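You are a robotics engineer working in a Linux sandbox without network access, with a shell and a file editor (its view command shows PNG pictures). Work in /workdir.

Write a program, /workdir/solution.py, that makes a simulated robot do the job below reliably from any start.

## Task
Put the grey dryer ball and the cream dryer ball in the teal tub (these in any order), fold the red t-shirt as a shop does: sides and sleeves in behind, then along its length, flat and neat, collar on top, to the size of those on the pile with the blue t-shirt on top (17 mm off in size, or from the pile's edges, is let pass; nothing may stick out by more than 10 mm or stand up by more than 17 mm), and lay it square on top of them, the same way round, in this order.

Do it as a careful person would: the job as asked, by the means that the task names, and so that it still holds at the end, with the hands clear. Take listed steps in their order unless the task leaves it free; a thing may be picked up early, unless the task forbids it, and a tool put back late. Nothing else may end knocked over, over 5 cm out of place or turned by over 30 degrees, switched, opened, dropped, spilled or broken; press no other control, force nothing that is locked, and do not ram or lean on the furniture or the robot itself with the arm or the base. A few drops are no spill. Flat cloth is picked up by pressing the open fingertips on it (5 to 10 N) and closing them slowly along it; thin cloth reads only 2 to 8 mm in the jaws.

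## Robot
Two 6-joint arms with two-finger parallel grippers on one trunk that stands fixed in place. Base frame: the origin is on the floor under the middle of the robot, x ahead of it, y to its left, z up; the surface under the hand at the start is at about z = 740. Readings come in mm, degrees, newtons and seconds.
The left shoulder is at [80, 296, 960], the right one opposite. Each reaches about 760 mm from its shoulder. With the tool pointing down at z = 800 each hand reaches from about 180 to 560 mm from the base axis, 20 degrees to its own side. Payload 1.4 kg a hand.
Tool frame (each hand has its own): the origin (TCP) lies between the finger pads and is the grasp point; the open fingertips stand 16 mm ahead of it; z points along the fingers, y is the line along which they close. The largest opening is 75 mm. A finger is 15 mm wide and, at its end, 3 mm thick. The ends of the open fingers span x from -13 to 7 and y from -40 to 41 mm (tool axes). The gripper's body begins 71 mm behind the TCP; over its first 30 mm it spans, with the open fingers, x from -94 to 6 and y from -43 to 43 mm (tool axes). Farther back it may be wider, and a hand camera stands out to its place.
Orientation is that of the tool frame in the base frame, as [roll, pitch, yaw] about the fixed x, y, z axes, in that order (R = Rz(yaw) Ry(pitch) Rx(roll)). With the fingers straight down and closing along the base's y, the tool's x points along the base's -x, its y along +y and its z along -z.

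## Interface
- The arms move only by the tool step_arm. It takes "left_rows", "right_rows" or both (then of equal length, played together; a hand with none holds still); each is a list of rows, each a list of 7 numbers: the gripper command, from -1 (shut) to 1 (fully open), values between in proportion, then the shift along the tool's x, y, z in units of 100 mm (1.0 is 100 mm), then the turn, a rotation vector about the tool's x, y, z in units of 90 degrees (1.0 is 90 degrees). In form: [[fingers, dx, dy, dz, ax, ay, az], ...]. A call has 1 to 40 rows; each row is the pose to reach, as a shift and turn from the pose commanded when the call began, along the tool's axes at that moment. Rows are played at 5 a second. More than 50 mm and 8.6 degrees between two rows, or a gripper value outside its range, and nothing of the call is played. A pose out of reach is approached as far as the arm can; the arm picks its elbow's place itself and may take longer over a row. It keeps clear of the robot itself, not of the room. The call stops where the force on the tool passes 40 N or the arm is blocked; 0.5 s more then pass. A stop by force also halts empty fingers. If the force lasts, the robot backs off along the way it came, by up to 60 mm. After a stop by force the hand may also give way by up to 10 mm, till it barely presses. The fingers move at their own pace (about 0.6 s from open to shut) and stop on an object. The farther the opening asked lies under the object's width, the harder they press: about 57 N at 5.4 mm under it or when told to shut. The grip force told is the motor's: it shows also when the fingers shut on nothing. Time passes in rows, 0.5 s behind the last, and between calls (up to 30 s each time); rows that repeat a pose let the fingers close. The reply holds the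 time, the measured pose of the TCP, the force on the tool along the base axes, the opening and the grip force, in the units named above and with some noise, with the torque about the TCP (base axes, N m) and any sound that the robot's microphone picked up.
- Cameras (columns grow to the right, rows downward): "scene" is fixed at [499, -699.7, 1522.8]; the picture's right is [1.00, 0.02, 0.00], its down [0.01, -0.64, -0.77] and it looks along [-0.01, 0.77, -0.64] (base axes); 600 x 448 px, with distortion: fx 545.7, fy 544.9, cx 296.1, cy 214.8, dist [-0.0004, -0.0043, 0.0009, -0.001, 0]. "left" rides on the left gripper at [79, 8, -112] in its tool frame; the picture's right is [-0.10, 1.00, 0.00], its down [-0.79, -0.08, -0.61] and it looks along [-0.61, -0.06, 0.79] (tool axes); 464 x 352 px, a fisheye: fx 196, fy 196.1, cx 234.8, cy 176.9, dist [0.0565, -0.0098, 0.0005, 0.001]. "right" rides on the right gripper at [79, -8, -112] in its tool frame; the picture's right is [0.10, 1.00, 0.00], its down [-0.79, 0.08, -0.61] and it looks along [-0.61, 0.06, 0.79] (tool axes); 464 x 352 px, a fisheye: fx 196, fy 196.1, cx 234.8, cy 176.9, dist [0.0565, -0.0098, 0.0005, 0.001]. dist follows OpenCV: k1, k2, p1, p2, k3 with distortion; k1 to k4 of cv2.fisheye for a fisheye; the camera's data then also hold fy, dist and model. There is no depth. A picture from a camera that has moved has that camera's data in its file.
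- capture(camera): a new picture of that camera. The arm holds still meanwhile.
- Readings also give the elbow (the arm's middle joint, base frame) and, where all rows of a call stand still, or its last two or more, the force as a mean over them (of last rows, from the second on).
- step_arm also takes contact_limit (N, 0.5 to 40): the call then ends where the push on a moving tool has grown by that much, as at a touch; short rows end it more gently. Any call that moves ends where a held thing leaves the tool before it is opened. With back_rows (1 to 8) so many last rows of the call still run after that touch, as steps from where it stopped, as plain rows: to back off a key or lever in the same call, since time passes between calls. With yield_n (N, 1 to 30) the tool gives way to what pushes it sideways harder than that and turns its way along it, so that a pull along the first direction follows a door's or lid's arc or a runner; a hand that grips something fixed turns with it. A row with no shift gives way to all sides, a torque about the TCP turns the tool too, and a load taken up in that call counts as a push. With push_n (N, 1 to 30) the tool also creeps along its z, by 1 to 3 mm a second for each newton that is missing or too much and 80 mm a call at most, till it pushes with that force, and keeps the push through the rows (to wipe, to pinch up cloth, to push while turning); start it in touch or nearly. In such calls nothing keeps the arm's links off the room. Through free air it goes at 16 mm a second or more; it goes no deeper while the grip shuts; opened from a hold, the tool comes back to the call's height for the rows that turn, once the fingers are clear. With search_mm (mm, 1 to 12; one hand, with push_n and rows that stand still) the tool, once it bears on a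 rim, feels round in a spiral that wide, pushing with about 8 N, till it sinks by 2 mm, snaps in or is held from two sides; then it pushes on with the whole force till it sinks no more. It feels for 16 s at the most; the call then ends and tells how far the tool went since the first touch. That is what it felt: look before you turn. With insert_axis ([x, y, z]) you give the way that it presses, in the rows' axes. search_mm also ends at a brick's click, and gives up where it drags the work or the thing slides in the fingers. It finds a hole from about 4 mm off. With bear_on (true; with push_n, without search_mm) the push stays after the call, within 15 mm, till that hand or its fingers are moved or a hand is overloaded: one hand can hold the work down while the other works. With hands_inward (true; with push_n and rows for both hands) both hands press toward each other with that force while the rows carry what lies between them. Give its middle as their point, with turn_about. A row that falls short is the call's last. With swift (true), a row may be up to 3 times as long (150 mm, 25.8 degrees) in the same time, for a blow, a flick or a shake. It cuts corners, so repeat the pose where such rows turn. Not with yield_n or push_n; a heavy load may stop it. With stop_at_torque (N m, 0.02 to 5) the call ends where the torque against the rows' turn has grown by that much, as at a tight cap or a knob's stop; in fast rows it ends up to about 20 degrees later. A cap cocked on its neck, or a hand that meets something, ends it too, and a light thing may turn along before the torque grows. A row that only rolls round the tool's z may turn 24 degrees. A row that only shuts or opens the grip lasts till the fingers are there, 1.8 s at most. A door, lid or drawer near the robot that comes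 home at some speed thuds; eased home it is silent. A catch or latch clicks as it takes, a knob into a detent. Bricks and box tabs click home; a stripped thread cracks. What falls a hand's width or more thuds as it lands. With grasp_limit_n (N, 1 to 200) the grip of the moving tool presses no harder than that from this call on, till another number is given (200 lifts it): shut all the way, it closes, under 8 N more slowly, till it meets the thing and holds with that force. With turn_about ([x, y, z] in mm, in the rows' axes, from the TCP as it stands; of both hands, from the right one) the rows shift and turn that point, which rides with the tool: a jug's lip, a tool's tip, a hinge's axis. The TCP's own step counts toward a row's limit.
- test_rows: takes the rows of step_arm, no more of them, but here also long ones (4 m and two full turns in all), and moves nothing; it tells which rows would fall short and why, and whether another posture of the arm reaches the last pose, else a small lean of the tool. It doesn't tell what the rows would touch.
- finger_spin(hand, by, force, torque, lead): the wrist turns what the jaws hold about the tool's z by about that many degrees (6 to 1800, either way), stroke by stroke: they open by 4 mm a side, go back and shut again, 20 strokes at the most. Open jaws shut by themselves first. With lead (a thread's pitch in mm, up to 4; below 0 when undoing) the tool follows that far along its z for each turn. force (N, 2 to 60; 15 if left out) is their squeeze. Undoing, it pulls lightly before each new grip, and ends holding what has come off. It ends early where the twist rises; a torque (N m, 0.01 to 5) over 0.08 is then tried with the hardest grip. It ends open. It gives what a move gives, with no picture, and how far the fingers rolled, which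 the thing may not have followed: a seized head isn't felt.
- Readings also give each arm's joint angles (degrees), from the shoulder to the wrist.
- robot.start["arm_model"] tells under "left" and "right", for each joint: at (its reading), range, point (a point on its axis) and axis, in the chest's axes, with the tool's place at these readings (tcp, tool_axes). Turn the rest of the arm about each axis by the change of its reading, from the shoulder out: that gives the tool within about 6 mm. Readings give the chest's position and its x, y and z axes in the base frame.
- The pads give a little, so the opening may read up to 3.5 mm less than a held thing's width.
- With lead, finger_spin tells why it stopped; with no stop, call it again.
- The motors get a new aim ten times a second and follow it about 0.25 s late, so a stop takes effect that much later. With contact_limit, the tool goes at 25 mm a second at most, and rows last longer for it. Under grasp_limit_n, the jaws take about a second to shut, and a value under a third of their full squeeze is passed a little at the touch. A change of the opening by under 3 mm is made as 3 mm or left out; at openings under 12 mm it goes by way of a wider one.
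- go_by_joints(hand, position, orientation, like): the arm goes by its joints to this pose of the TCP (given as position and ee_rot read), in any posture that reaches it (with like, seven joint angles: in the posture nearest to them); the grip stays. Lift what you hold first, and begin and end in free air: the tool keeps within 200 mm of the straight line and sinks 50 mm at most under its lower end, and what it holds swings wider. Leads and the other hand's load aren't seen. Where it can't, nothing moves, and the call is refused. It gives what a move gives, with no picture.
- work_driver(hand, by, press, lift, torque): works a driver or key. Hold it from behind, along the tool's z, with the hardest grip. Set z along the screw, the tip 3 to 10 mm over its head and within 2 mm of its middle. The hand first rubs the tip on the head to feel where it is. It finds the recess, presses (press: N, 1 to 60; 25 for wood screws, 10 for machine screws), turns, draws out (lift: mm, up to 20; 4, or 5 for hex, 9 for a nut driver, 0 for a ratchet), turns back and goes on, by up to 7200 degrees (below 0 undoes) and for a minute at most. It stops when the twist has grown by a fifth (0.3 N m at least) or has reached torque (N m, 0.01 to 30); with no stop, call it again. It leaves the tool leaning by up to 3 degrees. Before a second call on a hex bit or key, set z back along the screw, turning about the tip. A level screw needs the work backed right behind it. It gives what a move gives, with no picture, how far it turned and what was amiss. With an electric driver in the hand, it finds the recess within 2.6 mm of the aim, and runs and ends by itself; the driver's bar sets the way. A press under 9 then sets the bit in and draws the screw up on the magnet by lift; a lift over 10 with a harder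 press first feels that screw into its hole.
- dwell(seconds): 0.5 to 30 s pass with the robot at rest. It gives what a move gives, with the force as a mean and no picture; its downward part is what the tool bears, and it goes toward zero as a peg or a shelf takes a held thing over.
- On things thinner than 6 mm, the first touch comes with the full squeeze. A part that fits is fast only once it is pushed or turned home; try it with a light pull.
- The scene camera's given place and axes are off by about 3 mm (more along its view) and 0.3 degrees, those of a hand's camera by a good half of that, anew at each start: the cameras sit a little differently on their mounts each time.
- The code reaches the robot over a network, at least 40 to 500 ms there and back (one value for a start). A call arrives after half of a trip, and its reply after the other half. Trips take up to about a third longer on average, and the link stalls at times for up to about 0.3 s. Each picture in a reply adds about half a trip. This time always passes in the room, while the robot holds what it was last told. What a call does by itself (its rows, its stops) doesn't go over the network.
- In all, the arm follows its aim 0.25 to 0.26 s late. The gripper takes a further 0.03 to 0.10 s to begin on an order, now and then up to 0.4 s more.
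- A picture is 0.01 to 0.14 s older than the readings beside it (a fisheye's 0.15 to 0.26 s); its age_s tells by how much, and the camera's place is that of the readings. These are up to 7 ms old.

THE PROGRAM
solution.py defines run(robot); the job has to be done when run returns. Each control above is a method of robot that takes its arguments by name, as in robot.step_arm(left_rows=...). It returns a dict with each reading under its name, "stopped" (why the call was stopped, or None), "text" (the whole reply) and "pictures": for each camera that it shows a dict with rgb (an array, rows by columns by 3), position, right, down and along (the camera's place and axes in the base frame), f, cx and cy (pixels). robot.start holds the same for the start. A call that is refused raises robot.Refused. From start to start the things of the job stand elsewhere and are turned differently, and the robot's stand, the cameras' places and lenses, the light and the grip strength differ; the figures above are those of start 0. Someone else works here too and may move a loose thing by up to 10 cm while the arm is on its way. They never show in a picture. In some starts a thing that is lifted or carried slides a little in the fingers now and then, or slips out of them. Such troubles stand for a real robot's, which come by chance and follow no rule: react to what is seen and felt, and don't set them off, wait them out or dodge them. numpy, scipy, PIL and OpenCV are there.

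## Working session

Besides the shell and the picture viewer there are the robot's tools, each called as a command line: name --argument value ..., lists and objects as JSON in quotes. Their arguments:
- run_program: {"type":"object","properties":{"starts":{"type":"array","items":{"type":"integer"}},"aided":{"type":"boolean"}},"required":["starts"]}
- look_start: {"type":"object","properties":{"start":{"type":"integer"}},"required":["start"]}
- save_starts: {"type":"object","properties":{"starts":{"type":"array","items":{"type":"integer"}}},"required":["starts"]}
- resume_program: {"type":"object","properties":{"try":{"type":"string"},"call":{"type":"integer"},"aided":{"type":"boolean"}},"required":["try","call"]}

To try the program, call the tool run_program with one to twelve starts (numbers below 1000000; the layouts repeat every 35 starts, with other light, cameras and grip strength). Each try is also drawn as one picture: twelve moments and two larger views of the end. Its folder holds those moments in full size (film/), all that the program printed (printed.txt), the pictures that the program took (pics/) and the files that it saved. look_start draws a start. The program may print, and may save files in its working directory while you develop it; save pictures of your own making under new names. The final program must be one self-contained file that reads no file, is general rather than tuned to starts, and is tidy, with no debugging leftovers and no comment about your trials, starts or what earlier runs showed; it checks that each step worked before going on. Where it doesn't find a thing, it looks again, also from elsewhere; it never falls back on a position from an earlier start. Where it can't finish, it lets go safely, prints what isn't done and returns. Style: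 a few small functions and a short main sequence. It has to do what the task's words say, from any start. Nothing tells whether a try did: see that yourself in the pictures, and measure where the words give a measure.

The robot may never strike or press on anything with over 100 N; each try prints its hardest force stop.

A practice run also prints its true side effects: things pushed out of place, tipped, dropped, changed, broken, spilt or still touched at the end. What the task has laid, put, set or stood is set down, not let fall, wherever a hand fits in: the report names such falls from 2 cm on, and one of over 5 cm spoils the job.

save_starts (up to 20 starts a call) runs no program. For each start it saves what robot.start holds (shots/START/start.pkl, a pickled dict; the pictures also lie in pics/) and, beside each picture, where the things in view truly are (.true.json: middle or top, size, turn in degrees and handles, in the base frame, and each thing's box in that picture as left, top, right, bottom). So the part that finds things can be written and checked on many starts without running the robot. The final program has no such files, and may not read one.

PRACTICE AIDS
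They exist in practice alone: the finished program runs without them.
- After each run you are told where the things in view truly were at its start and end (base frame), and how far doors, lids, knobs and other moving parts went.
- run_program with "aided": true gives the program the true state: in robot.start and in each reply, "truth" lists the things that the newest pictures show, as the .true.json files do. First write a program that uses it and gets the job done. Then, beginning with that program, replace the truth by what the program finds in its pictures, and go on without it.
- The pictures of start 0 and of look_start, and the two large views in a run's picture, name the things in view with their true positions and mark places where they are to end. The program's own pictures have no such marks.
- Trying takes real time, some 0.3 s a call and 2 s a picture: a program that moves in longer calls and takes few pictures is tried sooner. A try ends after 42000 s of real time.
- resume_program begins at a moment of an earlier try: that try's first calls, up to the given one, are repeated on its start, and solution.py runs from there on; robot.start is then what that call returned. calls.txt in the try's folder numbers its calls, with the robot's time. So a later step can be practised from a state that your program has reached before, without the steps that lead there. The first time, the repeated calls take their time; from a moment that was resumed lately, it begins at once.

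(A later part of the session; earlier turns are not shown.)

```bash
cd /workdir; for d in runs/034_*; do echo $d $(cat $d/printed.txt | head -3); done; cat tmp/judge.py
```

```text
runs/034_start630
runs/034_start631
runs/034_start632
runs/034_start633
runs/034_start634
runs/034_start635
runs/034_start636
runs/034_start637
runs/034_start638
runs/034_start639
runs/034_start640
runs/034_start641
"""Measure a clean run's end from its own pictures: calibration replayed offline, compared with the true pile."""
import sys, glob, json, pickle; sys.path.insert(0,'/workdir/dev')
from vw import *
import tools
from scipy.spatial.transform import Rotation as Ro
from multiprocessing import Pool
np.set_printoptions(precision=0, suppress=True, linewidth=200)
run=sys.argv[1]
def one(s):
    start=tools.load(s)
    class Robot: pass
    rb=Robot(); rb.start=start; rig=G['Rig'](rb)
    def load(f):
        raw_=tools.pic(f); cam=f[:-4].split('_')[-1]; p=G['develop'](raw_); p['name']=f[-13:]; p['camera']=cam
        if cam=='scene': return p
        R0=Ro.from_euler('xyz',start[cam+'_ee_rot'],degrees=True).as_matrix(); p0=start['pictures'][cam]
        off=R0.T@(np.array(p0['position'])-start[cam+'_position']); M=np.array([p0['right'],p0['down'],p0['along']])@R0
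        R=Ro.from_matrix(p['axes'].T@M).as_matrix(); tip=p['position']-R@off+R@G['TIP']
        p['q']=G['solve'](cam,tip,R); G['hide_gripper'](p,tip,R,75,False); return p
    fs=sorted(glob.glob(f'/workdir/runs/{run}_start{s}/pics/*.png'))[3:]
    hands=[f for f in fs if 'scene' not in f]
    shots=[(rig.arm[p['camera']],p) for p in map(load,hands[:16])]
    T=tools.truth(s); oc=np.array(T['red t-shirt']['own_corners'])
    seen=G['find_flat_shirt'](load(fs[0]),load(fs[1])); true=np.array([*oc[:2,:2].mean(0),0])
    frame,cost=G['adjust'](rig,shots,true if seen is None else seen)
    arm=rig.arm['right']; cal=lambda f: (lambda p: arm.camera(p,arm.fix))(load(f))
    rights=[f for f in hands[16:] if 'right' in f]
    b=T.get('folded blue t-shirt',dict(centre=[327,-479],yaw=-89)); tp=np.array([*b['centre'][:2],b['yaw']+90.])
    # the pile as the same camera saw it from the same place, before the shirt was on it
    pile=None
    for f in rights[::-1]:
        p=cal(f)
        if p['position'][2]<1050: continue
        pile=G['find_shape'](p,'blue',G['mirrored'](G['PILE_HALF'],G['PILE_HALF']),776,tp,260)
        if pile is not None and np.linalg.norm((pile-tp)[:2])<25: before=p; break
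    p=cal(rights[-1]); found=G['find_packet'](p,G['shifted'](pile,-114),798)
    if found is None:
        return f"{s} NOT FOUND cal {cost:.0f} pile {pile} true {tp} {p['name']} at {p['position']}", raw(before,s=0.4), top(p,pile,150,130,798,1.25,f'{s}')
    f,size=found
    e=G['border'](p,'red',pile,260,798,dark=0.03); uw=G['local'](pile,e); lo,hi=np.percentile(uw,[0.3,99.7],axis=0)
    own=G['local'](G['shifted'](f,size[0]/2),e); l2,h2=np.percentile(own,[0.3,99.7],axis=0)
    line=f"{s} cal {cost:.0f} pile seen-true {pile-tp} | box {h2-l2} vs [229 189] | edges beyond pile: fold {-lo[0]-114.5:.0f} collar {hi[0]-114.5:.0f} right {-lo[1]-94.5:.0f} left {hi[1]-94.5:.0f} | turn {f[2]-pile[2]:.1f} | out of own oblong: fold {-l2[0]-size[0]/2:.0f} sides {-l2[1]-size[1]/2:.0f} {h2[1]-size[1]/2:.0f}"
    poly=[G['place'](pile,G['oblong'](229,189)[:,:2])]
    return line, np.hstack([top(before,pile,145,120,776,0.7,f'{s}',polys=poly)[:203], np.zeros((203,2,3),np.uint8)]), top(p,pile,150,130,798,1.25,f'{s}',polys=poly)
with Pool(6) as P: R=P.map(one,[int(s) for s in sys.argv[2].split(',')])
for r in R: print(r[0])
sheet([r[2] for r in R],4); sheet([r[1] for r in R],6,'/workdir/v/b.png')
```

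```bash
cd /workdir && OMP_NUM_THREADS=1 python tmp/judge.py 034 630,631,632,633,634,635,636,637,638,639,640,641
```

```text
630 cal 125 pile seen-true [ 3. -3.  1.] | box [230. 195.] vs [229 189] | edges beyond pile: fold 1 collar 0 right 8 left -2 | turn -2.1 | out of own oblong: fold 3 sides 6 8
631 cal 64 pile seen-true [-3. -4.  1.] | box [232. 188.] vs [229 189] | edges beyond pile: fold 4 collar 1 right 4 left -3 | turn -1.9 | out of own oblong: fold 3 sides 4 3
632 cal 70 pile seen-true [ 4. -7.  2.] | box [230. 192.] vs [229 189] | edges beyond pile: fold 1 collar -0 right 0 left 3 | turn -0.6 | out of own oblong: fold 5 sides 3 7
633 cal 47 pile seen-true [ 1. -8.  2.] | box [231. 192.] vs [229 189] | edges beyond pile: fold 2 collar -2 right 4 left -0 | turn -2.3 | out of own oblong: fold 4 sides 5 6
634 cal 75 pile seen-true [-0. -2.  0.] | box [227. 199.] vs [229 189] | edges beyond pile: fold -3 collar 0 right 1 left 10 | turn 1.1 | out of own oblong: fold 3 sides 7 5
635 cal 66 pile seen-true [1. 2. 1.] | box [231. 189.] vs [229 189] | edges beyond pile: fold -0 collar 1 right -1 left 1 | turn -0.3 | out of own oblong: fold 3 sides 4 6
636 cal 55 pile seen-true [-1. -6.  1.] | box [237. 192.] vs [229 189] | edges beyond pile: fold 9 collar 1 right 5 left -2 | turn -1.3 | out of own oblong: fold 2 sides 6 5
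637 cal 62 pile seen-true [ 3. -6.  1.] | box [237. 187.] vs [229 189] | edges beyond pile: fold 8 collar -1 right 2 left -4 | turn -0.7 | out of own oblong: fold 2 sides 5 4
638 cal 68 pile seen-true [ 2. -5.  1.] | box [225. 190.] vs [229 189] | edges beyond pile: fold -3 collar 0 right -2 left 3 | turn 1.1 | out of own oblong: fold 3 sides 4 2
639 cal 73 pile seen-true [-0. -5.  1.] | box [228. 189.] vs [229 189] | edges beyond pile: fold 1 collar -2 right 5 left -5 | turn -0.7 | out of own oblong: fold 2 sides 7 4
640 cal 61 pile seen-true [ 1. -4.  2.] | box [235. 193.] vs [229 189] | edges beyond pile: fold 4 collar 2 right 7 left -3 | turn -0.5 | out of own oblong: fold 4 sides 9 5
641 cal 76 pile seen-true [ 2. -3.  1.] | box [223. 188.] vs [229 189] | edges beyond pile: fold -1 collar -2 right 2 left -3 | turn -2.0 | out of own oblong: fold 3 sides 5 4
/workdir/v/a.png (1131, 1308, 3)
/workdir/v/b.png (410, 1032, 3)
```

View /workdir/v/a.png

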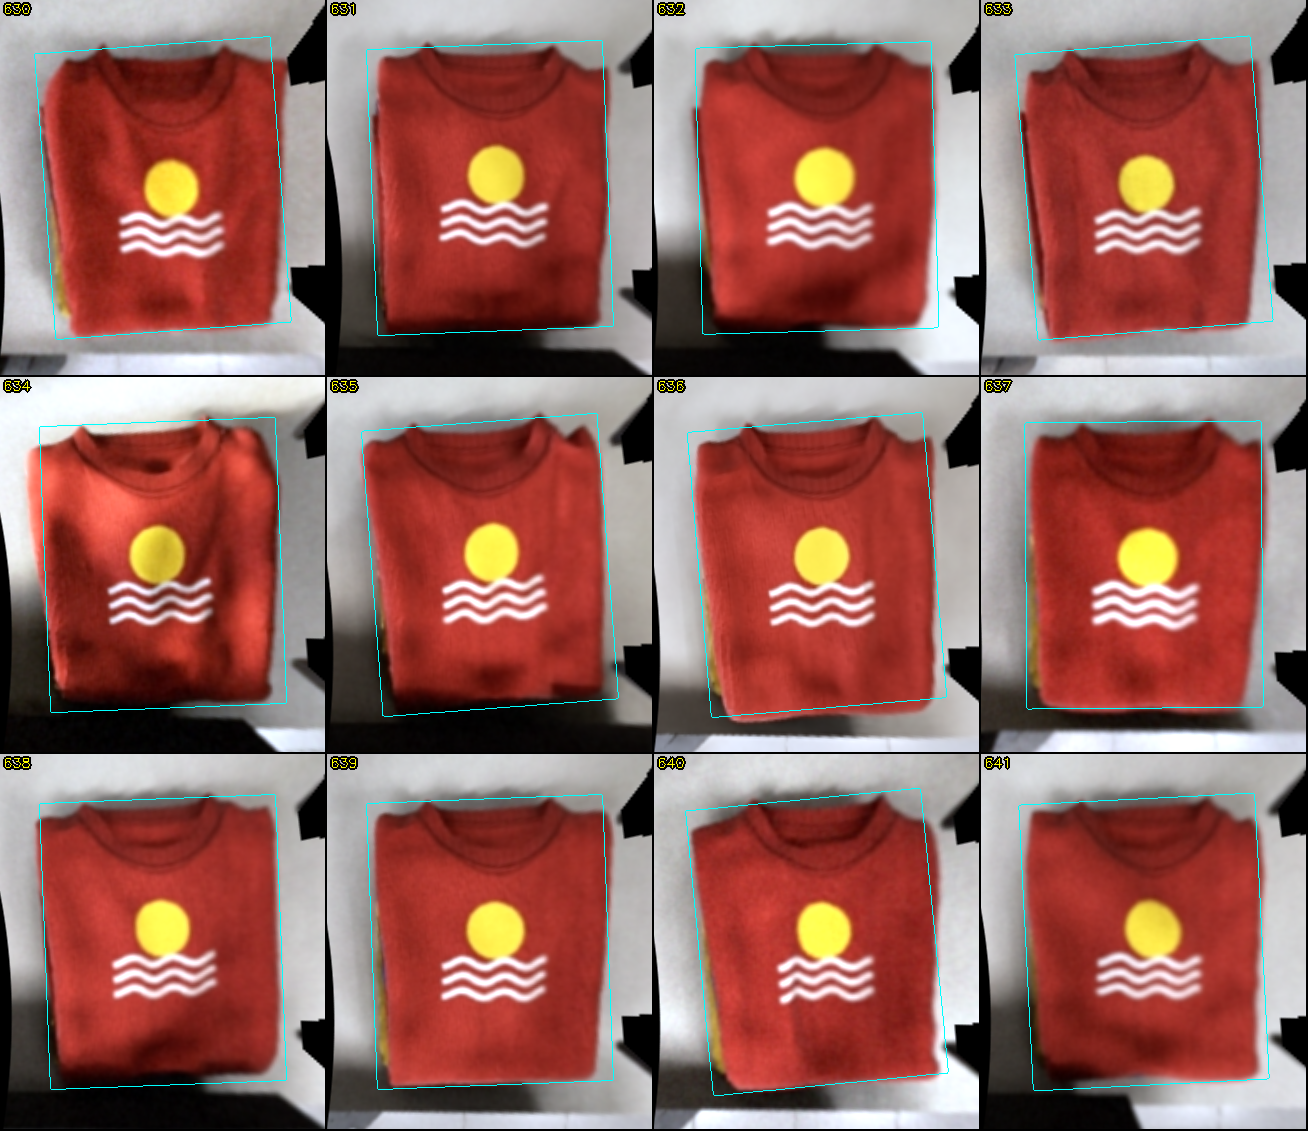

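```bash
cd /workdir && sed -n 420,860p solution.py
```

```text
        """The most upright attitude in which the fingertips reach a point, leant by least where the trunk allows."""
        leans = [*range(least, 58, 2), *range(least - 2, -1, -2)]
        choices = [attitude(bearing(self.hand, p) if yaw is None else yaw, lean, toward) for lean in leans]
        return max(choices, key=lambda R: min(self.leeway(p, R), spare) - 20 * (not self.clears_trunk(p, R)))

    def upright(self, p, yaw, near, spare=4):
        """Like reaching, but leant to point at the trunk where the point is nearer to it than x = near."""
        return attitude(yaw, max(0.6 * (p[0] - near), -30), 0) if p[0] < near else self.reaching(p, yaw, spare=spare)

    def reachable(self, p, R):
        """A pose near to the given one, at its height, that is clear of the trunk and within the joints' ranges."""
        p = np.array([max(p[0], min(270, p[0] + p[2] - 790)), p[1], p[2]])
        for _ in range(60):
            if self.motors(p, R)[2] < 48:
                p = p - 6 * heading(bearing(self.hand, p))
        limit = np.array([180, 180, 180, 83, 80, 108])
        return self.pose(np.clip(self.motors(p, R), -limit, limit), self.fix)

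    def camera(self, picture, fix):
        """A picture of this hand's camera with the camera's calibrated place."""
        (tip, R), (tip0, R0) = self.pose(picture["q"], fix), chain(self.hand, picture["q"])[:2]
        return dict(picture, position=tip + R @ (R0.T @ (picture["position"] - tip0) + fix[9:12]),
                    axes=picture["axes"] @ (R @ rotvec(fix[12:15]) @ R0.T).T)

    def orders(self, path):
        """What to order so that the fingertips follow a path and push with the forces that it names."""
        last, orders = self.motors(*self.aim), [(*self.order, self.opening)]
        for tip, R, opening, *force in path:
            q = self.motors(tip, R)
            self.slack, last = np.clip(self.slack + (q - last) / 0.3, -1, 1), q
            if force:
                tip, _, points, axes = chain(self.hand, q)
                q = q + np.degrees(np.cross(axes, tip - points) @ force[0] / 1000 / STIFFNESS)
            orders.append((*chain(self.hand, q + FRICTION * self.slack)[:2], opening))
        return orders

    def rows(self, orders):
        """Orders as rows for step_arm."""
        p0, R0 = self.order
        return [[float(np.clip(opening / 37.5 - 1, -1, 1)), *map(float, R0.T @ (p - R @ TIP - p0 + R0 @ TIP) / 100),
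                 *map(float, angles(R0.T @ R) / 90)] for p, R, opening in orders]


def row_count(a, b):
    """How many rows the step between two orders takes."""
    return int(max(np.linalg.norm(b[0] - b[1] @ TIP - a[0] + a[1] @ TIP) / 49.5,
                   np.linalg.norm(angles(a[1].T @ b[1])) / 8.3)) + 1


class Rig:
    """Both arms, moved along paths of (fingertip place, attitude, opening[, force])."""

    def __init__(self, robot):
        self.robot, self.crossed = robot, False
        self.arm = {hand: Arm(hand, robot.start) for hand in SIDE}

    def at(self, hand):
        return (*self.arm[hand].aim, self.arm[hand].opening)

    def play(self, paths, **options):
        """Play the hands' paths together; False if that was stopped or fell short."""
        n = max(map(len, paths.values()))
        coarse = {hand: self.arm[hand].orders(path + path[-1:] * (n - len(path))) for hand, path in paths.items()}
        parts = [max(row_count(v[i], v[i + 1]) for v in coarse.values()) for i in range(n)]
        fine = {hand: [(*between(v[i], v[i + 1], (k + 1) / parts[i]), v[i + 1][2]) for i in range(n) for k in range(parts[i])]
                for hand, v in coarse.items()}
        for i in range(0, sum(parts), 40):
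            reply = self.robot.step_arm(**{hand + "_rows": self.arm[hand].rows(v[i:i + 40]) for hand, v in fine.items()}, **options)
            for arm in self.arm.values():
                arm.read(reply)
            for hand, v in fine.items():
                *self.arm[hand].order, self.arm[hand].opening = v[i:i + 40][-1]
                self.arm[hand].aim = paths[hand][-1][:2]
            self.crossed = "meet the other arm" in reply["text"]
            if reply["stopped"] or "short by" in reply["text"]:
                for hand in paths:
                    self.arm[hand].slack *= not reply["stopped"]     # a stop makes the reading the order
                    self.arm[hand].settle()
                    self.arm[hand].astray = True
                return False
        return True

    def passed(self, paths):
        """How many steps of their paths the hands have made."""
        return 1 + int(np.argmin([sum(np.linalg.norm(path[:i + 1][-1][0] - self.arm[hand].tip()) for hand, path in paths.items())
                                  for i in range(max(map(len, paths.values())))]))

    def carry(self, paths, least):
        """Play paths, going on after a stop; False once jaws have closed to less than least."""
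        for _ in range(3):
            arrived = self.play(paths)
            if min(self.arm[hand].width for hand in paths) < least:
                return False
            if arrived:
                break
            paths = {hand: path[self.passed(paths):] or path[-1:] for hand, path in paths.items()}
        return True

    def go(self, hand, tip=None, R=None, opening=None, step=40.0, **options):
        return self.play({hand: glide(self.at(hand), tip, R, opening, step)}, **options)

    def travel(self, hand, tip, R, opening=None, height=835):
        """Bring a hand to a pose in free air by a way above all that stands on the table."""
        arm = self.arm[hand]
        for _ in range(3):
            if self.crossed:
                self.uncross()
            path = [self.at(hand)]
            if np.linalg.norm((tip - path[0][0])[:2]) > 40 or np.linalg.norm(angles(R.T @ path[0][1])) > 40:
                if path[0][0][2] < height - 10:
                    path += glide(path[-1], *arm.reachable(point(path[0][0], height), path[0][1]))
                path += swing(hand, path[-1], *arm.reachable(point(tip, max(tip[2], height)), R), opening)
            if self.play({hand: path[1:] + glide(path[-1], tip, R, opening)}):
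                return self.reorder(arm)
        if np.linalg.norm(arm.tip() - tip) > 60:
            raise Trouble(f"the {hand} arm's way is blocked")

    def uncross(self):
        """Draw both hands toward their own sides after one arm has come in the other's way."""
        self.play({hand: glide(self.at(hand), self.at(hand)[0] + [0, 90 * side, 25], step=20) for hand, side in SIDE.items()})

    def reorder(self, arm):
        """After a stop the pose that the rows count from is only roughly known: order it anew, in free air."""
        if arm.astray:
            tip, R = arm.order
            with suppress(self.robot.Refused):
                arm.read(self.robot.go_by_joints(hand=arm.hand, position=(tip - R @ TIP).tolist(), like=arm.joints,
                                                 orientation=Rotation.from_matrix(R).as_euler("xyz", degrees=True).tolist()))
                arm.astray = False

    def park(self, *hands):
        for hand in hands:
            if np.linalg.norm(self.at(hand)[0] - PARK[hand][0]) > 20:
                self.travel(hand, *PARK[hand])

    def gather(self, goals, opening):
        """Bring hands to their poses one after the other."""
        self.park(*list(goals)[1:])
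        for hand, (tip, R) in goals.items():
            self.travel(hand, tip, R, opening)

    def look(self, camera, calibrated=True):
        """A new picture; a hand's has its gripper painted out."""
        reply = self.robot.capture(camera=camera)
        picture = develop(reply["pictures"][camera])
        if camera in SIDE:
            arm = self.arm[camera]
            picture["q"] = arm.q
            hide_gripper(picture, *arm.reading, arm.width, arm.width > arm.opening + 30)
            if calibrated:
                picture = arm.camera(picture, arm.fix)
        return picture

    def look_down(self, centre, hand=None, yaw=None, z=930):
        """A picture from above a place, taken by the nearer hand."""
        hand = hand or nearer(centre)
        self.park(HAND[-SIDE[hand]])
        self.travel(hand, *self.arm[hand].reachable(point(centre, z), attitude(bearing(hand, centre) if yaw is None else yaw)), 75)
        return self.look(hand)


def nearer(p):
    return "left" if p[1] > 0 else "right"


# ---------------------------------------------------------------- the flat shirt, and calibration on it

# Half of the shirt's outline, along from the hem and across from the middle.
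HALF = np.array([[0, 166.5], [263.5, 166.5], [249.5, 205], [338, 262], [348.5, 252.5], [399.5, 165.5],
                 [437, 73.6], [443, 63], [451.5, 54], [440.5, 34], [436, 9]])
FOLDED_HALF = np.vstack([[[0, 87], [430, 91]], HALF[6:]])
PILE, PILE_TOP = (229.0, 189.0), TABLE + 42
PILE_HALF = np.array([[-113, 76], [-100, 84], [0, 88], [77, 91], [91, 60], [103, 48], [93, 12]])
TUB, TUB_TOP = (160.0, 100.0), TABLE + 45
SURVEY = [((300, 200, 930), 0, 0), ((450, 190, 830), 0, -60), ((540, 120, 830), 28, 0), ((540, -20, 830), 40, 0),
          ((400, 20, 830), 15, 70), ((270, -120, 830), 10, 60), ((320, 40, 830), 35, 0), ((330, 330, 880), 5, -70)]
SEARCH = [(350, 150), (500, 300), (330, 400), (450, 520), (480, 100)]


def outline(*folded):
    """The shirt's rim with these sides (1 left, -1 right) folded in."""
    return mirrored(*(FOLDED_HALF if side in folded else HALF for side in (1, -1)))


def views(rig, first):
    """Pictures of the whole table: the scene camera's, then each hand's from several places."""
    rig.park(*SIDE)
    yield rig.look("scene")
    for hand in (first, HAND[-SIDE[first]]):
        for x, y in SEARCH:
            yield rig.look_down((x, y * SIDE[hand]), hand, z=970)


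def sightings(rig, colour, model, z, hand, near):
    """Where a thing may be: first where it is expected, then wherever a picture of the table shows it."""
    if near is not None:
        yield near
    for picture in views(rig, hand):
        frame = find_shape(picture, colour, model, z, np.array([480, 0, 0 if near is None else near[2]]), 700)
        if frame is not None:
            yield frame


def locate(rig, what, colour, model, top, hand, near):
    """The frame of a thing, measured from right above it."""
    for frame in sightings(rig, colour, model, top - 12, hand, near):
        for _ in range(3):
            guess, frame = frame, find_shape(rig.look_down(frame - [0, 30, 0], hand, -90, z=top + 180), colour, model, top, frame, 260)
            if frame is None:
                break
            if np.linalg.norm((frame - guess)[:2]) < 35:
                return frame
    raise Trouble(f"the {what} was not found")


def find_pile(rig, near=None):
    return locate(rig, "pile", "blue", mirrored(PILE_HALF, PILE_HALF), PILE_TOP - 6, "right", near)


def find_tub(rig, near=None):
    tub = locate(rig, "teal tub", "teal", oblong(*TUB), TUB_TOP, "left", near)
    return np.array([*tub[:2], (tub[2] + 90) % 180 - 90])


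def find_flat_shirt(*pictures):
    edge = np.vstack([border(picture, "red", (480, 0), 480, TABLE + 3) for picture in pictures])
    if len(edge) < 100:
        return None
    low, high = np.percentile(edge[:, :2], [1, 99], axis=0)
    frame, support = max((fit(edge, outline(), [high[0] - 450, y, 0]) for y in (low[1] + 262, high[1] - 262)), key=lambda f: f[1])
    return frame if support > 450 else None


def match_rim(picture, frame):
    """Points of the flat shirt's outline that a picture shows, with their pixels and the border's normals there."""
    edge = border(picture, "red", place(frame, [225, 0]), 340, TABLE + 3)
    if len(edge) < 100:
        return None
    near, partners = pair(edge, outline(), fit(edge, outline(), frame, (60, 40, 25, 18))[0], 18)
    edge = edge[near]
    pixels = project(picture, point(edge, TABLE + 3))
    along = project(picture, point(edge[:, :2] + edge[:, [3, 2]] * [1, -1], TABLE + 3)) - pixels
    return partners, pixels, unit(along)[:, ::-1] * [1, -1]


def survey(rig):
    """Each hand's pictures of the flat shirt from many postures."""
    shots = []
    for hand, side in SIDE.items():
        for p, lean, roll in SURVEY:
            p = np.array(p, float) * [1, side, 1]
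            rig.go(hand, p, attitude(bearing(hand, p) + roll * side, lean, bearing(hand, p)))
            shots.append((rig.arm[hand], rig.look(hand, calibrated=False)))
        rig.park(hand)
    return shots


def calibrate(rig):
    """Find each arm's joint and camera errors from its own pictures of the flat shirt; returns the shirt's frame."""
    for most in (200, 400):
        overviews = [rig.look("scene")]
        rig.park(*SIDE)
        overviews.append(rig.look("scene"))
        shots = survey(rig)
        frames = (find_flat_shirt(*pictures) for pictures in [overviews] + [[picture] for _, picture in shots])
        frame = next((frame for frame in frames if frame is not None), None)
        if frame is not None:
            frame, misfit = adjust(rig, shots, frame)
            if misfit < most:
                return frame
    raise Trouble("the red t-shirt was not found lying flat")


def adjust(rig, shots, seen):
    """Set the arms' calibrations so that all pictures agree on the shirt; returns its frame and the misfit left."""
    spread = np.array([1, 1, 1, 3, 2.5, 2.5, 6, 6, 6, 1.2, 1.2, 1.2, 0.25, 0.25, 0.25] * 2 + [10, 10, 0.3])
    v = np.zeros(33)

    def fix(v, arm):
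        return v[:15] if arm.hand == "left" else v[15:30]

    def misfit(v):
        gaps, priors = [], v.copy()
        for arm, picture, (partners, pixels, normals) in matches:
            shown = project(arm.camera(picture, fix(v, arm)), place(seen + v[30:], partners[:, :2], TABLE + 3))
            gaps.append(((shown - pixels) * normals).sum(1))
        for arm in rig.arm.values():
            home = solve(arm.hand, [300, 300 * SIDE[arm.hand], 940], attitude())
            fix(priors, arm)[6:9] = arm.pose(home, fix(v, arm))[0] - chain(arm.hand, home)[0]
        gaps = [np.sign(g) * np.sqrt(np.log1p(g * g / scale ** 2) * 12 / len(g)) * scale for g in gaps]
        return np.concatenate(gaps + [priors / spread])

    for scale in (6, 3, 1.5):
        matches = [(arm, picture, match_rim(arm.camera(picture, fix(v, arm)), seen + v[30:])) for arm, picture in shots]
        matches = [(arm, picture, [part[::3] for part in m]) for arm, picture, m in matches if m and len(m[0]) > 90]
        result = least_squares(misfit, v, x_scale=spread, max_nfev=10)
        v = result.x
    for arm in rig.arm.values():
        arm.fix = fix(v, arm)
        arm.aim = arm.pose(solve(arm.hand, *arm.order) - FRICTION * arm.slack, arm.fix)
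    return seen + v[30:], result.cost + 50 * max(0, len(shots) - 3 - len(matches))


# ---------------------------------------------------------------- the dryer balls

DEEP = 8        # how far the fingertips reach past a ball's middle


def room(p, tub, pile):
    """How far points are from the nearer of the tub and the pile."""
    return np.minimum(gap(p, tub, TUB), gap(p, pile, PILE))


def ball_attitude(arm, p, tub, pile):
    """An attitude for taking a ball that keeps the open hand off the tub, the pile and the trunk."""
    def merit(option):
        roll, R = option
        clearance = min(room(p + R[:, 1] * w, tub, pile) for w in (-55, 55))
        nearest = min((p + R @ [x, y, -75])[0] for x in (-94, 6) for y in (-62, 62))
        return min(clearance, 25) - abs(roll) / 6 - 100 * (not arm.reaches(p + R[:, 2] * DEEP, R)) + 3 * min(0, nearest - 165)

    out = bearing(arm.hand, p)
    return max(((roll, arm.upright(p + 45 * UP + 8 * heading(out), out + roll, 270, 10)) for roll in range(-75, 76, 25)), key=merit)[1]


def take_ball(rig, hand, p, tub, pile):
    """Take the ball that lies at about p; False if there is none or it is not in the jaws."""
    rig.park(HAND[-SIDE[hand]])
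    for _ in range(4):
        R = ball_attitude(rig.arm[hand], p, tub, pile)
        rig.travel(hand, p - R[:, 2] * 25 + 30 * UP, R, 75)
        picture = rig.look(hand)
        expected, p = p, find_ball(picture, p, 135, lambda at: gap(at, tub, TUB) > 0)
        if p is None:
            return False
        if np.linalg.norm(p - expected) < 15:
            break
    if (tint(sample(picture, lattice(p, 40, 40, TABLE)), "red") > 0).any():
        p = p + unit(picture["position"] - p) * 4 + 2 * UP
    path = glide(rig.at(hand), p - R[:, 2] * 30) + glide((p - R[:, 2] * 30, R, 75), p + R[:, 2] * DEEP, step=14)
    if rig.play({hand: path + path[-1:]}):
        rig.play({hand: [(*rig.at(hand)[:2], 0)] * 7}, grasp_limit_n=25)
    if 38 < rig.arm[hand].width < 60:
        return True
    release_ball(rig, hand, 75)
    return False


def release_ball(rig, hand, opening):
    p, R, _ = rig.at(hand)
    rig.play({hand: [(p, R, opening)] * 3 + glide((p, R, opening), p - R[:, 2] * 30 + 40 * UP, step=20)}, grasp_limit_n=200)


def carry_ball(rig, hand, goal, R, tub, pile):
    """Carry the ball, as low as the things on the table allow, to above a place; False if it was lost."""
    tip, R0, _ = rig.at(hand)
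    start = (tip - R0[:, 2] * DEEP, R0, 0)
    path = [(point(p, TABLE + BALL + 42 + 18 * np.clip((95 - room(p, tub, pile)) / 30, 0, 1)) + Rp[:, 2] * DEEP, Rp, 0)
            for p, Rp, _ in [start] + glide(start, goal, R, step=24)]
    return rig.carry({hand: glide(rig.at(hand), path[0][0], step=15) + path[1:]}, 35)


def set_ball_down(rig, hand, goal, R):
    above = glide(rig.at(hand), point(goal + R[:, 2] * DEEP, rig.at(hand)[0][2]), R, step=15)
    rig.play({hand: above + glide(above[-1], goal + R[:, 2] * DEEP, step=12)})
    release_ball(rig, hand, 63)


def fetch_ball(rig, relay, tub, pile, least):
    """Get a ball from the table into the left hand; the right hand first brings it to relay where that is needed."""
    for picture in views(rig, "right"):
        p = find_ball(picture, (480, 0), 650, lambda at: room(at, tub, pile) > 10, least)
        if p is not None and radius("left", p) > max(min(590, p[0] + 230), radius("right", p)):
            if not take_ball(rig, "right", p, tub, pile):
                continue
            R = rig.arm["right"].reaching(relay + 60 * UP)
            if not carry_ball(rig, "right", relay, R, tub, pile):
                release_ball(rig, "right", 75)
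                return False
            set_ball_down(rig, "right", relay, R)
            p = point(relay, TABLE + BALL)
        if p is not None and take_ball(rig, "left", p, tub, pile):
            return True
    return False


def put_in_tub(rig, along, tub, pile):
    """Set the ball in the left hand down in the tub, so far along from its middle."""
    for _ in range(3):
        goal = place(tub, [along, 0], TABLE + BALL + 7)
        R = rig.arm["left"].reaching(goal + 60 * UP, tub[2])
        if not carry_ball(rig, "left", goal, R, tub, pile):
            return release_ball(rig, "left", 75)
        seen = find_shape(rig.look("left"), "teal", oblong(*TUB), TUB_TOP, tub, 220)
        expected, tub = tub, tub if seen is None else np.array([*seen[:2], (seen[2] + 90) % 180 - 90])
        if np.linalg.norm((tub - expected)[:2]) < 15:
            break
    set_ball_down(rig, "left", place(tub, [along, 0], goal[2]), R)


def balls_in_tub(picture, tub):
    balls = []
    for _ in range(2):
        p = find_ball(picture, tub, 90, lambda at: np.all(
            [gap(at, tub, TUB) < -12] + [np.linalg.norm(at - ball, axis=-1) > 42 for ball in balls], axis=0))
        if p is not None:
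            balls.append(p)
    return balls


def stow_balls(rig, shirt, pile):
    """Put both balls in the tub and return the tub's frame."""
    tub, relay = None, np.array([420, 0.6 * shirt[1], TABLE + BALL + 6])
    for least in (0.62, 0.62, 0.62, 0.58, 0.54, 0.5, 0.5):
        tub = find_tub(rig, tub)
        inside = balls_in_tub(rig.look("left"), tub)
        if len(inside) == 2:
            return tub
        if fetch_ball(rig, relay, tub, pile, least):
            put_in_tub(rig, -42 if inside and local(tub, inside[0])[0] > 0 else 42, tub, pile)
    raise Trouble("the two balls are not both in the tub")


# ---------------------------------------------------------------- handling cloth

def find_shirt(rig, folded, near, hand=None):
    """The frame and the border of the shirt, with these sides folded in, measured from above."""
    z = TABLE + 3 + 2 * len(folded)
    for guess in sightings(rig, "red", outline(*folded), z, "right", near):
        centre = place(guess, [225, 0])
        looker = hand or nearer(centre)
        yaw = 0 if abs(guess[2] % 180 - 90) < 45 else -SIDE[looker] * 90
        edge = border(rig.look_down(centre, looker, yaw), "red", centre, 330, z)
        frame, support = best_fit(edge, outline(*folded), guess)
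        if support > 450 and abs(frame[2] - near[2]) < 35:
            return frame, edge
    raise Trouble("the red t-shirt does not lie as it should")


def measure_packet(rig, near, floor=TABLE, leeway=70):
    """The frame and the size of the folded shirt, measured from above."""
```

```bash
cd /workdir && sed -n 860,1283p solution.py
```

```text
    """The frame and the size of the folded shirt, measured from above."""
    for guess in sightings(rig, "red", oblong(*PILE) + [PILE[0] / 2, 0, 0, 0], floor + 16, "right", near):
        centre = place(guess, [110, 0])
        yaw = -90 if radius("right", centre) > 480 or floor > TABLE else 90
        for ahead in (15, -10):
            picture = rig.look_down(centre + ahead * heading(yaw), "right", yaw, z=floor + 180)
            found = find_packet(picture, np.array([*guess[:2], near[2]]), floor + 16)
            if found and abs(found[1] - PILE).max() < leeway:
                return found
    raise Trouble("the folded shirt has not the size of those on the pile")


def slide(rig, frames, presses, force, floor=TABLE):
    """Press open fingertips on the cloth and slide it through a row of frames.

    presses: hand -> (place in the frame, yaw of the hand in the frame, its least lean)."""
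    steps, paths = [frames[0]], {}
    for a, b in zip(frames, frames[1:]):
        n = int(max(np.linalg.norm((b - a)[:2]) / 26, abs(b[2] - a[2]) / 7.5)) + 1
        steps += [a + (b - a) * (i + 1) / n for i in range(n)]
    for hand, (uw, yaw, lean) in presses.items():
        places = np.array([place(frame, uw, floor + 3) for frame in steps])
        ways = np.diff(places, axis=0, prepend=places[:1])
        path = [(p, rig.arm[hand].reaching(p + (25 if lean else 60) * UP, frame[2] + yaw, least=lean), 75,
                 force * (0.35 * way / (np.linalg.norm(way) + 2) - UP)) for p, way, frame in zip(places, ways, steps)]
        (p, R, *_), (q, S, *_) = path[0], path[-1]
        before, after = (at + [0, SIDE[hand] * np.clip(60 - SIDE[hand] * at[1], 0, 70) * (len(presses) - 1), 72] for at in (p, q))
        paths[hand] = [(before, R, 75), (p + 42 * UP, R, 75), (p + 18 * UP, R, 75), (p + 5 * UP, R, 75), (p, R, 75, -force / 2 * UP),
                       *path, path[-1], (q, S, 75, -force / 2 * UP), (q + 16 * UP, S, 75), ((q + after) / 2, S, 75), (after, S, 75)]
    rig.park(*(hand for hand in SIDE if hand not in paths))
    rig.gather({hand: path[0][:2] for hand, path in paths.items()}, 75)
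    rig.play({hand: path[1:] for hand, path in paths.items()})


def slide_shirt(rig, folded, frame, goal):
    """Slide the shirt to a frame with both hands on the side that leads; returns what find_shirt then sees."""
    way = unit(local(frame, goal))
    lead = 1 if way[1] > 0 else -1
    spots = [[u + 30 * way[0], way[1] * (52 if lead in folded else 110)] for u in (70, 345)][::1 if abs(frame[2]) < 90 else -1]
    halfway = place((frame + goal) / 2, spots[1])
    far = nearer(halfway)
    slide(rig, [frame, goal], {far: (spots[1], bearing(far, halfway) - goal[2], 30),
                               HAND[-SIDE[far]]: (spots[0], 72 * SIDE[far] - goal[2], 30)}, 4.5)
    return find_shirt(rig, folded, goal, far)


def move_shirt(rig, folded, frame, goal):
    """Bring the shirt to a frame, in several goes if need be; returns where it has got to."""
    for near_enough in (10, 32, 32):
        if np.linalg.norm((goal - frame) * [1, 1, 3]) > near_enough:
            frame = slide_shirt(rig, folded, frame, np.array(goal, float))[0]
    return frame


def tilted(arm, p, outward, upright, tilt, more):
    """An attitude with the outer finger lowered by tilt, and by more as far as the reach and the camera allow."""
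    for k in range(tilt + more, -1, -1):
        R = rotvec(heading(outward + 90) * k) @ upright
        if arm.motors(p + 30 * UP, R)[2] > 32 and (k <= tilt or (p + R @ CAMERA)[2] > TABLE + 38):
            break
    return R


def pinch(rig, model, frame, grips, opening, z, force=5.0, hover=45, reach=70, tilt=4, floor=TABLE):
    """Pinch the cloth's edge. grips: hand -> (place on the edge, bearing outward, attitude).

    Returns for each hand where, in the frame, the cloth in its jaws lay; None if the edge is not there."""
    def middle(hand, frame):
        return place(frame, grips[hand][0], floor + 1) + heading(grips[hand][1]) * (6 - opening / 2)

    held = {}
    rig.park(*(hand for hand in SIDE if hand not in grips))
    for attempt, thinnest in enumerate((1.5, 1.5, 1.2, 0.9)):
        Rs = {hand: tilted(rig.arm[hand], middle(hand, frame), *grips[hand][1:], tilt, 3 * attempt)
              for hand in grips if hand not in held}
        height, push = hover - 14 * len(held), -(force + 1.5 * attempt) * UP
        rig.gather({hand: (middle(hand, frame) + height * UP, R) for hand, R in Rs.items()}, opening)
        frames, paths, spots = {}, {}, {}
        for hand, R in Rs.items():
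            edge = border(rig.look(hand), "red", place(frame, grips[hand][0]), reach, z)
            seen, support = fit(edge, model, frame, (45, 30, 18, 10, 6), stiff=1)
            frames[hand] = seen if support > 50 and rig.arm[hand].motors(middle(hand, seen) + 30 * UP, R)[2] > 24 else frame
            if support <= 50 and not held:
                return None
            p = middle(hand, frames[hand])
            paths[hand] = [(p + h * UP, R, opening) for h in (height / 2 + 14, 16, 5)] + [(p, R, opening, push * k) for k in (0.4, 1)]
        rig.play(paths)
        for hand, R in Rs.items():
            p, out = point(rig.arm[hand].tip(), floor + 1), heading(grips[hand][1])
            spots[hand] = local(frames[hand], p - out * opening / 2)
            paths[hand] = [(p - out * opening / 2 * t, R, opening * (1 - t), push - 2 * out) for t in (0.25, 0.5, 0.75, 1, 1)]
        rig.play(paths)
        held.update({hand: spots[hand] for hand in Rs if rig.arm[hand].width > thinnest})
        if len(held) == len(grips):
            return held
        rig.play({hand: [(point(rig.arm[hand].tip(), floor + h), R, 0 if hand in held else min(opening, k))
                         for h, k in ((4, 0), (9, 12), (14, 12), (30, 75))] for hand, R in Rs.items()})
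    raise Trouble("the cloth could not be pinched")


# ---------------------------------------------------------------- folding the sides in

FOLD_LINE = ([17, 335], [84, 97])   # at the hem and at the sleeve: how far from the middle the hands turn the cloth over


def arch(y, span):
    """The height of a flap's edge, y before its fold line, that lay span from it."""
    return 15 + 0.9 * (span - np.hypot(y, 12) + 12 * abs(y) / span)


def let_go(state, away, rise):
    """Open the jaws, draw them off the cloth's edge and lift them."""
    p, R, _ = state
    path = [(p, R, 24)] * 2 + glide((p, R, 24), p + away + 10 * UP, step=12)
    for way in rise:
        path += glide(path[-1], path[-1][0] + way, step=30)
    return path


def fold_over(rig, frame, side, model, spots):
    """Pinch a side at these spots (hand -> place on its edge) and lay it over the fold line; False if it is not there."""
    far, out, grips, paths = HAND[side], heading(frame[2] + 91 * side), {}, {}
    for hand, uw in spots.items():
        arm, p = rig.arm[hand], place(frame, uw)
        lean = next((lean for lean in range(-8, -24, -2) if arm.clears_trunk(p, attitude(frame[2], lean))), -24)
        R = arm.reaching(p + 45 * UP, frame[2], spare=12) if hand == far else attitude(frame[2], lean)
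        grips[hand] = uw, frame[2] + 90 * side, R
    held = pinch(rig, model, frame, grips, 30, TABLE + 3)
    if not held:
        return False
    spans = {hand: max(10, side * w - np.interp(u, *FOLD_LINE)) for hand, (u, w) in held.items()}
    longest = max(spans.values())
    n = int(longest / 8) + 2
    for hand, span in spans.items():
        start, R0 = point(rig.arm[hand].tip(), TABLE + 1), grips[hand][2]
        end = start - out * 2 * span
        if hand == far:
            R1, pace = rig.arm[far].reaching(end - out * 16 + 45 * UP, frame[2], bearing(far, end), spare=6), 1.7
            leave = -16 * out, [10 * out + 40 * UP]
        else:       # this hand leans aside and backs away to let the other pass
            R1, pace = rotvec(heading(frame[2]) * 35 * side) @ R0, 3.3
            leave = -20 * out, [50 * UP - 30 * out, [30, 0, 50] - 130 * out]
        paths[hand] = []
        for t in np.arange(1, n + 1) / n:
            y = np.clip(longest * (1 - 2 * t), -span, span)
            paths[hand].append((start + out * (y - span) + UP * arch(y, span), between((0, R0), (0, R1), min(1, pace * t))[1], 0))
            if y == -span:
                break
        paths[hand] += let_go(paths[hand][-1], *leave)
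    rig.carry(paths, -1)
    rig.park(HAND[-side])
    return True


def stray_spot(edge, frame, side):
    """Where to take cloth that lies outside a folded side, the sleeve before the hem; None if there is none."""
    u, w = local(frame, edge).T
    for zone, slant in (((200, 480), 0), ((-30, 200), 0.3)):
        stray = (side * w > 112) & (u > zone[0]) & (u < zone[1])
        if stray.sum() > 12:
            i = np.argmax(np.where(stray, side * w - slant * u, -np.inf))
            return [max(u[i], 16), w[i]]
    return None


def tuck_in(rig, frame, side, folded):
    """Look whether a side lies folded in, and fold in what of it still lies outside; returns the shirt's frame."""
    for _ in range(5):
        frame, edge = find_shirt(rig, folded, frame, HAND[side])
        spot = stray_spot(edge, frame, side)
        if spot:
            centre = place(frame, [max(spot[0], 100), side * 100])
            edge = border(rig.look_down(centre, nearer(centre), -90 * side), "red", centre, 250, TABLE + 4)
            spot = stray_spot(edge, frame, side)
        if not spot:
            return frame
        fold_over(rig, frame, side, local_border(frame, edge), {HAND[side if spot[0] > 200 else -side]: spot})
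    raise Trouble("a side of the shirt does not stay folded in")


def fold_side(rig, frame, goal, side, folded):
    """Slide the shirt to a goal where the hands reach a side, and fold that in by its sleeve's tip and its hem's corner."""
    for _ in range(3):
        frame = move_shirt(rig, folded, frame, goal)
        if fold_over(rig, frame, side, outline(*folded), {HAND[side]: [337, side * 260], HAND[-side]: [16, side * 166.5]}):
            return tuck_in(rig, frame, side, folded + [side])
        frame = find_shirt(rig, folded, frame)[0]
    raise Trouble("the shirt's edge is not where it was seen")


def fold_sides(rig, frame):
    """Fold both sides in; returns the frame of the strip that is left."""
    frame = find_shirt(rig, [], frame)[0]
    side, x = 1 if frame[1] < 0 else -1, max(234, frame[0] - 40)
    frame = fold_side(rig, frame, [x, -side * max(62, abs(frame[1]) - 10), 0], side, [])
    return fold_side(rig, frame, [x, side * 62, 0], -side, [side])


# ---------------------------------------------------------------- folding it along its length

def turn_round(rig, frame, goal, tub, pile):
    """Turn the strip half round about its middle, clear of the tub and the pile, with a hand on each end."""
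    y = max(np.arange(-150, 151, 5), key=lambda y: min(room([frame[0] + 220, y], tub, pile), 255) - abs(y - frame[1]) / 1000)
    start, end = shifted(move_shirt(rig, [1, -1], frame, [max(234, frame[0]), y, 0]), 220), shifted(goal, 220)
    way = 1 if start[1] > 0 else -1
    end[2] = 185 * way
    spots = {HAND[way]: [338, way * 32], HAND[-way]: [75, -way * 32]}
    for part in range(3):
        frames = [shifted(start + (end - start) * [t, max(0, 3 * t - 2), t], -220) for t in np.linspace(part, part + 1, 9) / 3]
        presses = {}
        for hand, uw in sorted(spots.items(), key=lambda spot: -place(frames[4], spot[1])[0]):
            p = place(frames[4], uw)
            yaw, lean = (bearing(hand, p), 26) if p[0] > 390 else (-95 * SIDE[hand], 32)    # the near hand leans clear of the other arm
            presses[hand] = uw, yaw - frames[4][2], lean
        slide(rig, frames, presses, 6)
    return find_shirt(rig, [1, -1], goal, HAND[-way])


def camera_clear(tip, R, tub, pile):
    """Whether a hand's camera stays above the table and what stands on it."""
    camera = tip + R @ CAMERA
    return camera[2] > TABLE + (69 if room(camera, tub, pile) < 28 else 42)


def landing_attitude(arm, p, facing, tub, pile):
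    """An attitude for laying a shoulder down at p, with the jaws as nearly square to the fold as the reach allows."""
    for slant in range(40, 19, -4):
        R = arm.reaching(p, facing - SIDE[arm.hand] * slant, least=36)
        if arm.reaches(p, R, 4) and R[2, 2] < -0.74 and camera_clear(p, R, tub, pile):
            break
    return R


def roll_over(rig, strip, edge, tub, pile):
    """Lift the strip's shoulders, which point at the robot, draw it straight and roll them over onto its hem.

    Returns the folded shirt's frame; or None, with the strip laid flat again, if a shoulder slipped."""
    hem = fit(edge[local(strip, edge)[:, 0] < 210], outline(1, -1), strip, (25, 14, 8))[0]
    facing, grips, paths = strip[2] - 180, {}, {}
    for hand, side in SIDE.items():
        corner, leans = [432, -side * 84], [attitude(facing - side * 116, lean) for lean in (38, 35, 32)]
        R = next((R for R in leans if camera_clear(place(strip, corner), R, tub, pile)), leans[-1])
        grips[hand] = corner, facing + side * 154, R
    held = pinch(rig, outline(1, -1), strip, grips, 30, TABLE + 5, hover=70, tilt=3)
    if not held:
        return None
    back = min(place(strip, uw)[0] for uw in held.values()) - 218
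    hem = shifted(hem, back + local(hem, strip)[0])
    ahead = heading(hem[2] - 180)
    for hand, side in SIDE.items():
        (u, w), R0 = held[hand], grips[hand][2]
        start, end = point(rig.arm[hand].tip(), TABLE + 1), place(hem, [413 - u, w - 8 * side])
        first, last = place(strip, [u + back, w - 8 * side], TABLE + 110), end - 45 * ahead + 110 * UP
        R1 = landing_attitude(rig.arm[hand], end + 12 * ahead + 40 * UP, hem[2] - 180, tub, pile)
        paths[hand] = ([(start + (first - start) * t, R0, 0) for t in (0.12, 0.3, 0.5, 0.7, 0.87, 1)]
                       + [(*between((first, R0), (last, R1), t), 0) for t in np.arange(1, 16) / 15]
                       + [(last + (end + 30 * UP - last) * t, R1, 0) for t in (0.25, 0.5, 0.75, 1)])
    if rig.carry(paths, 0.6) or rig.passed(paths) > 21:
        steps = ((4.8, 0, 23), (9.6, 0, 46), (12, 6, 46), (12, 25, 46), (0, 60, 46))
        rig.play({hand: [(path[-1][0] + on * ahead + up * UP, path[-1][1], opening) for on, up, opening in steps]
                  for hand, path in paths.items()})
        return shifted(hem, 195, 0, -180)
    for hand, path in {hand: path[:rig.passed(paths)] for hand, path in paths.items()}.items():
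        paths[hand] = path[:4:-1] + glide(path[:6][-1], point(path[:6][-1][0], TABLE + 15), step=20)
        paths[hand] += let_go(paths[hand][-1], 0 * UP, [60 * UP])
    rig.carry(paths, -1)
    return None


def fold_length(rig, strip, edge_x, tub, pile):
    """Turn the strip so that its collar points at the robot and fold it; returns the folded shirt's frame."""
    goal = np.array([max(668, edge_x + 412), np.clip(0, pile[1] + 300, tub[1] - 275), 180])
    strip, edge = turn_round(rig, strip, goal, tub, pile)
    for _ in range(3):
        for _ in range(2):
            if not -12 < strip[0] - goal[0] < 32 or abs(strip[1] - goal[1]) > 40 or abs(strip[2] - 180) > 10:
                strip, edge = slide_shirt(rig, [1, -1], strip, goal)
        packet = roll_over(rig, strip, edge, tub, pile)
        if packet is not None:
            return measure_packet(rig, packet, leeway=40)[0]
        strip, edge = slide_shirt(rig, [1, -1], find_shirt(rig, [1, -1], shifted(strip, 70))[0], goal)
    raise Trouble("the shirt's shoulders keep slipping")


# ---------------------------------------------------------------- laying it on the pile

# The height of the held fold over the pile by the way left to go: high enough not to drag the pile, low enough not to crease.
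DRAW_ARC = ([0, 8, 19, 45, 100, 170], [22, 51, 74, 94, 98, 75])


def offset(packet, goal):
    """How far the folded shirt's middle is from its goal, along and across, and by how much it is turned."""
    return np.array([*local(shifted(goal, 110), shifted(packet, 110)), (packet[2] - goal[2] + 180) % 360 - 180])


def bring_behind(rig, packet, pile):
    """Slide the folded shirt to just behind the pile; returns its frame and size there, and the pile's frame."""
    for attempt in range(4):
        packet, size = measure_packet(rig, packet)
        pile = find_pile(rig, pile)
        goal = shifted(pile, PILE[0] / 2 + 32)
        if attempt == 3 or (abs(offset(packet, goal) - [10, 0, 0]) < [24, 12, 5]).all():
            return packet, size, pile
        start, end = shifted(packet, 110), shifted(goal, 110)
        start[2] = end[2] + offset(packet, goal)[2]
        beside = min(local(end, start)[1], 225)
        slide(rig, [start] + [shifted(end, 0, beside)] * bool(beside > 60) + [end], {"right": ([0, 0], 0, 0)}, 6)
        packet = goal


def trailing(picture, goal, u, size):
    """How far to the left of its goal the collar end of the shirt trails while it is drawn by its fold, now at u."""
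    u, w, _, across = local_border(goal, border(picture, "red", place(goal, [u + 170, 0]), 170, TABLE + 8)).T
    side = w[(across > 0.8) & (w > 25) & (u > u.max(initial=0) - 60)]
    return np.median(side) - size[1] / 2 if len(side) > 15 else 0


def draw_onto(rig, packet, size, pile, goal):
    """Take the middle of the fold and draw the shirt over the pile's far edge to its goal; returns about where it is left."""
    hand, opening, floor = "right", 36, PILE_TOP if gap(packet, pile, PILE) < 0 else TABLE
    R = rig.arm[hand].reaching(place(packet, [opening - 7, 0], floor + 45), packet[2] - 90, packet[2], least=6)
    held = pinch(rig, oblong(*size) + [size[0] / 2, 0, 0, 0], packet, {hand: ([0, 7.5], packet[2] + 180, R)},
                 opening, floor + 14, 5.5, reach=130, tilt=0, floor=floor)
    if not held:
        return packet
    end, w = max(held[hand][0] - 3, 194 - goal[0]), held[hand][1] - 3
    length, lean = local(goal, rig.arm[hand].tip())[0] - end, np.clip(0.7 * (place(goal, [end, 0])[0] - 240), -32, 0)
    trails, aside = [], 0
    for leg in np.split(np.minimum.accumulate([length - 10, length - 25, length - 55, 135, 100, 45, 19, 8, 0]).clip(0), [2, 4, 6]):
        path = [rig.at(hand)]
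        for left in leg:
            z = min(np.interp(length - left, [10, 25, 55], [28, 75, 98]), np.interp(left, *DRAW_ARC))
            p = place(goal, [end + left, w + aside * min(1, left / 50)], PILE_TOP + z)
            tilt = np.interp(left, [19, 135, length - 25, length - 10], [lean, lean / 3, 6, 12]) if length > 160 else lean
            R = rig.arm[hand].reaching(p, goal[2] - 90, goal[2], least=int(tilt)) if tilt > 0 else attitude(goal[2] - 90, tilt, goal[2])
            pull = heading(goal[2] + 180) * min(1, (length - left) / 200)
            path += [(*step, pull) for step in glide(path[-1], p, R, step=28)]
        if not rig.carry({hand: path[1:]}, 0.6):
            break
        if left > 110:
            trails.append(trailing(rig.look(hand), goal, end + left, size))
            aside = np.clip(-0.7 * trails[0] - 0.65 * trails[-1], -36, 36)
    p, R, _ = rig.at(hand)
    rig.play({hand: [(p - R[:, 2] * out + up * UP, R, 28) for out, up in ((0, 3), (0, 6), (20, 8), (45, 25))]})
    return shifted(goal, local(goal, p)[0] - end)


def nudge(rig, p, way, yaw, twist, opening, force):
    """Press the fingertips on the shirt on the pile at p and move them along a way, going by the arm's readings."""
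    arm, push = rig.arm["right"], -force * UP
    R = arm.upright(p + 60 * UP, yaw, 250)
    rig.travel("right", p + 70 * UP, R, opening)
    rig.play({"right": [(p + h * UP, R, opening) for h in (42, 18)] + [(p, R, opening, push * k) for k in (0.5, 1, 1)]})
    target, R = arm.tip() + way, turn("z", twist) @ R
    for _ in range(6):
        if np.linalg.norm((target - arm.tip())[:2]) > 1.5:
            p = p + point(target - arm.tip(), 0)
            rig.play({"right": [(p, R, opening, push)] * 2})
    p = point(arm.tip(), p[2])
    rig.play({"right": [(p, R, opening, push), (p, R, opening, push / 2)] + [(p + h * UP, R, opening) for h in (12, 35, 70)]})


def square_up(rig, packet, goal):
    """Pat the shirt's fold flat, and nudge whichever end lies off its goal; returns its frame and size."""
    for w in (-55, 55):
        nudge(rig, place(packet, [40, w], PILE_TOP + 8), 0 * UP, packet[2] - 90, 0, 40, 6)
    for attempt in range(4):
        packet, size = measure_packet(rig, goal, PILE_TOP)
        front, back = (place(goal, [u, 0]) - place(packet, [u, 0]) for u in (0, size[0]))
        if attempt == 3 or max(np.linalg.norm(front), np.linalg.norm(back)) < 10:
            return packet, size
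        u = 60 if np.linalg.norm(front) > np.linalg.norm(back) else 125
        way = place(goal, [u, 0]) - place(packet, [u, 0])
        nudge(rig, place(packet, [u, 0], PILE_TOP + 8), way + 5 * unit(way), packet[2] - 90, -offset(packet, goal)[2], 75, 3.5)


def lay_on_pile(rig, packet, pile):
    """Get the folded shirt onto the pile and slide it square."""
    for attempt in range(4):
        if attempt == 0 or gap(packet, pile, PILE) > -20:
            packet, size, pile = bring_behind(rig, packet, pile)
        goal = shifted(pile, max(-3 - size[0] / 2, TRUNK + 15 - pile[0] + abs(heading(pile[2])[1]) * size[1] / 2))
        packet = measure_packet(rig, draw_onto(rig, packet, size, pile, goal), PILE_TOP)[0]
        if offset(packet, goal)[0] < 40:
            break
    else:
        raise Trouble("the folded shirt could not be drawn onto the pile")
    packet, size = square_up(rig, packet, goal)
    size = size + [10, 5]       # the fitted oblong leaves out the collar's tips and the bulges of the sides
    if (abs(offset(packet, goal)) > [17, 17, 8]).any() or abs(size - PILE).max() > 17:
        raise Trouble("the folded shirt does not match the pile's edges")


# ---------------------------------------------------------------- the job

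def withdraw(rig):
    """Set down and let go whatever a hand still holds, and move both hands clear."""
    for hand, arm in rig.arm.items():
        if arm.opening < 10:
            rig.go(hand, point(arm.aim[0], TABLE + 8), step=10, contact_limit=8)
            p, R, _ = rig.at(hand)
            rig.play({hand: [(p, R, 60)] * 3 + [(p + 40 * UP, R, 60)]}, grasp_limit_n=200)
    for hand in 2 * list(SIDE):     # one hand may be in the other's way at first
        with suppress(Trouble):
            rig.park(hand)


def run(robot):
    rig = Rig(robot)
    to_do = ["the dryer balls in the tub", "the shirt's sides folded in",
             "the shirt folded along its length", "the shirt square on the pile"]
    try:
        shirt = calibrate(rig)
        pile = find_pile(rig)
        tub = stow_balls(rig, shirt, pile)
        to_do.pop(0)
        strip = fold_sides(rig, shirt)
        to_do.pop(0)
        packet = fold_length(rig, strip, shirt[0], tub, pile)
        to_do.pop(0)
        lay_on_pile(rig, packet, pile)
    except (Trouble, robot.Refused) as trouble:
        print(f"Stopped because {trouble}. Not done: {'; '.join(to_do)}.")
    withdraw(rig)
```

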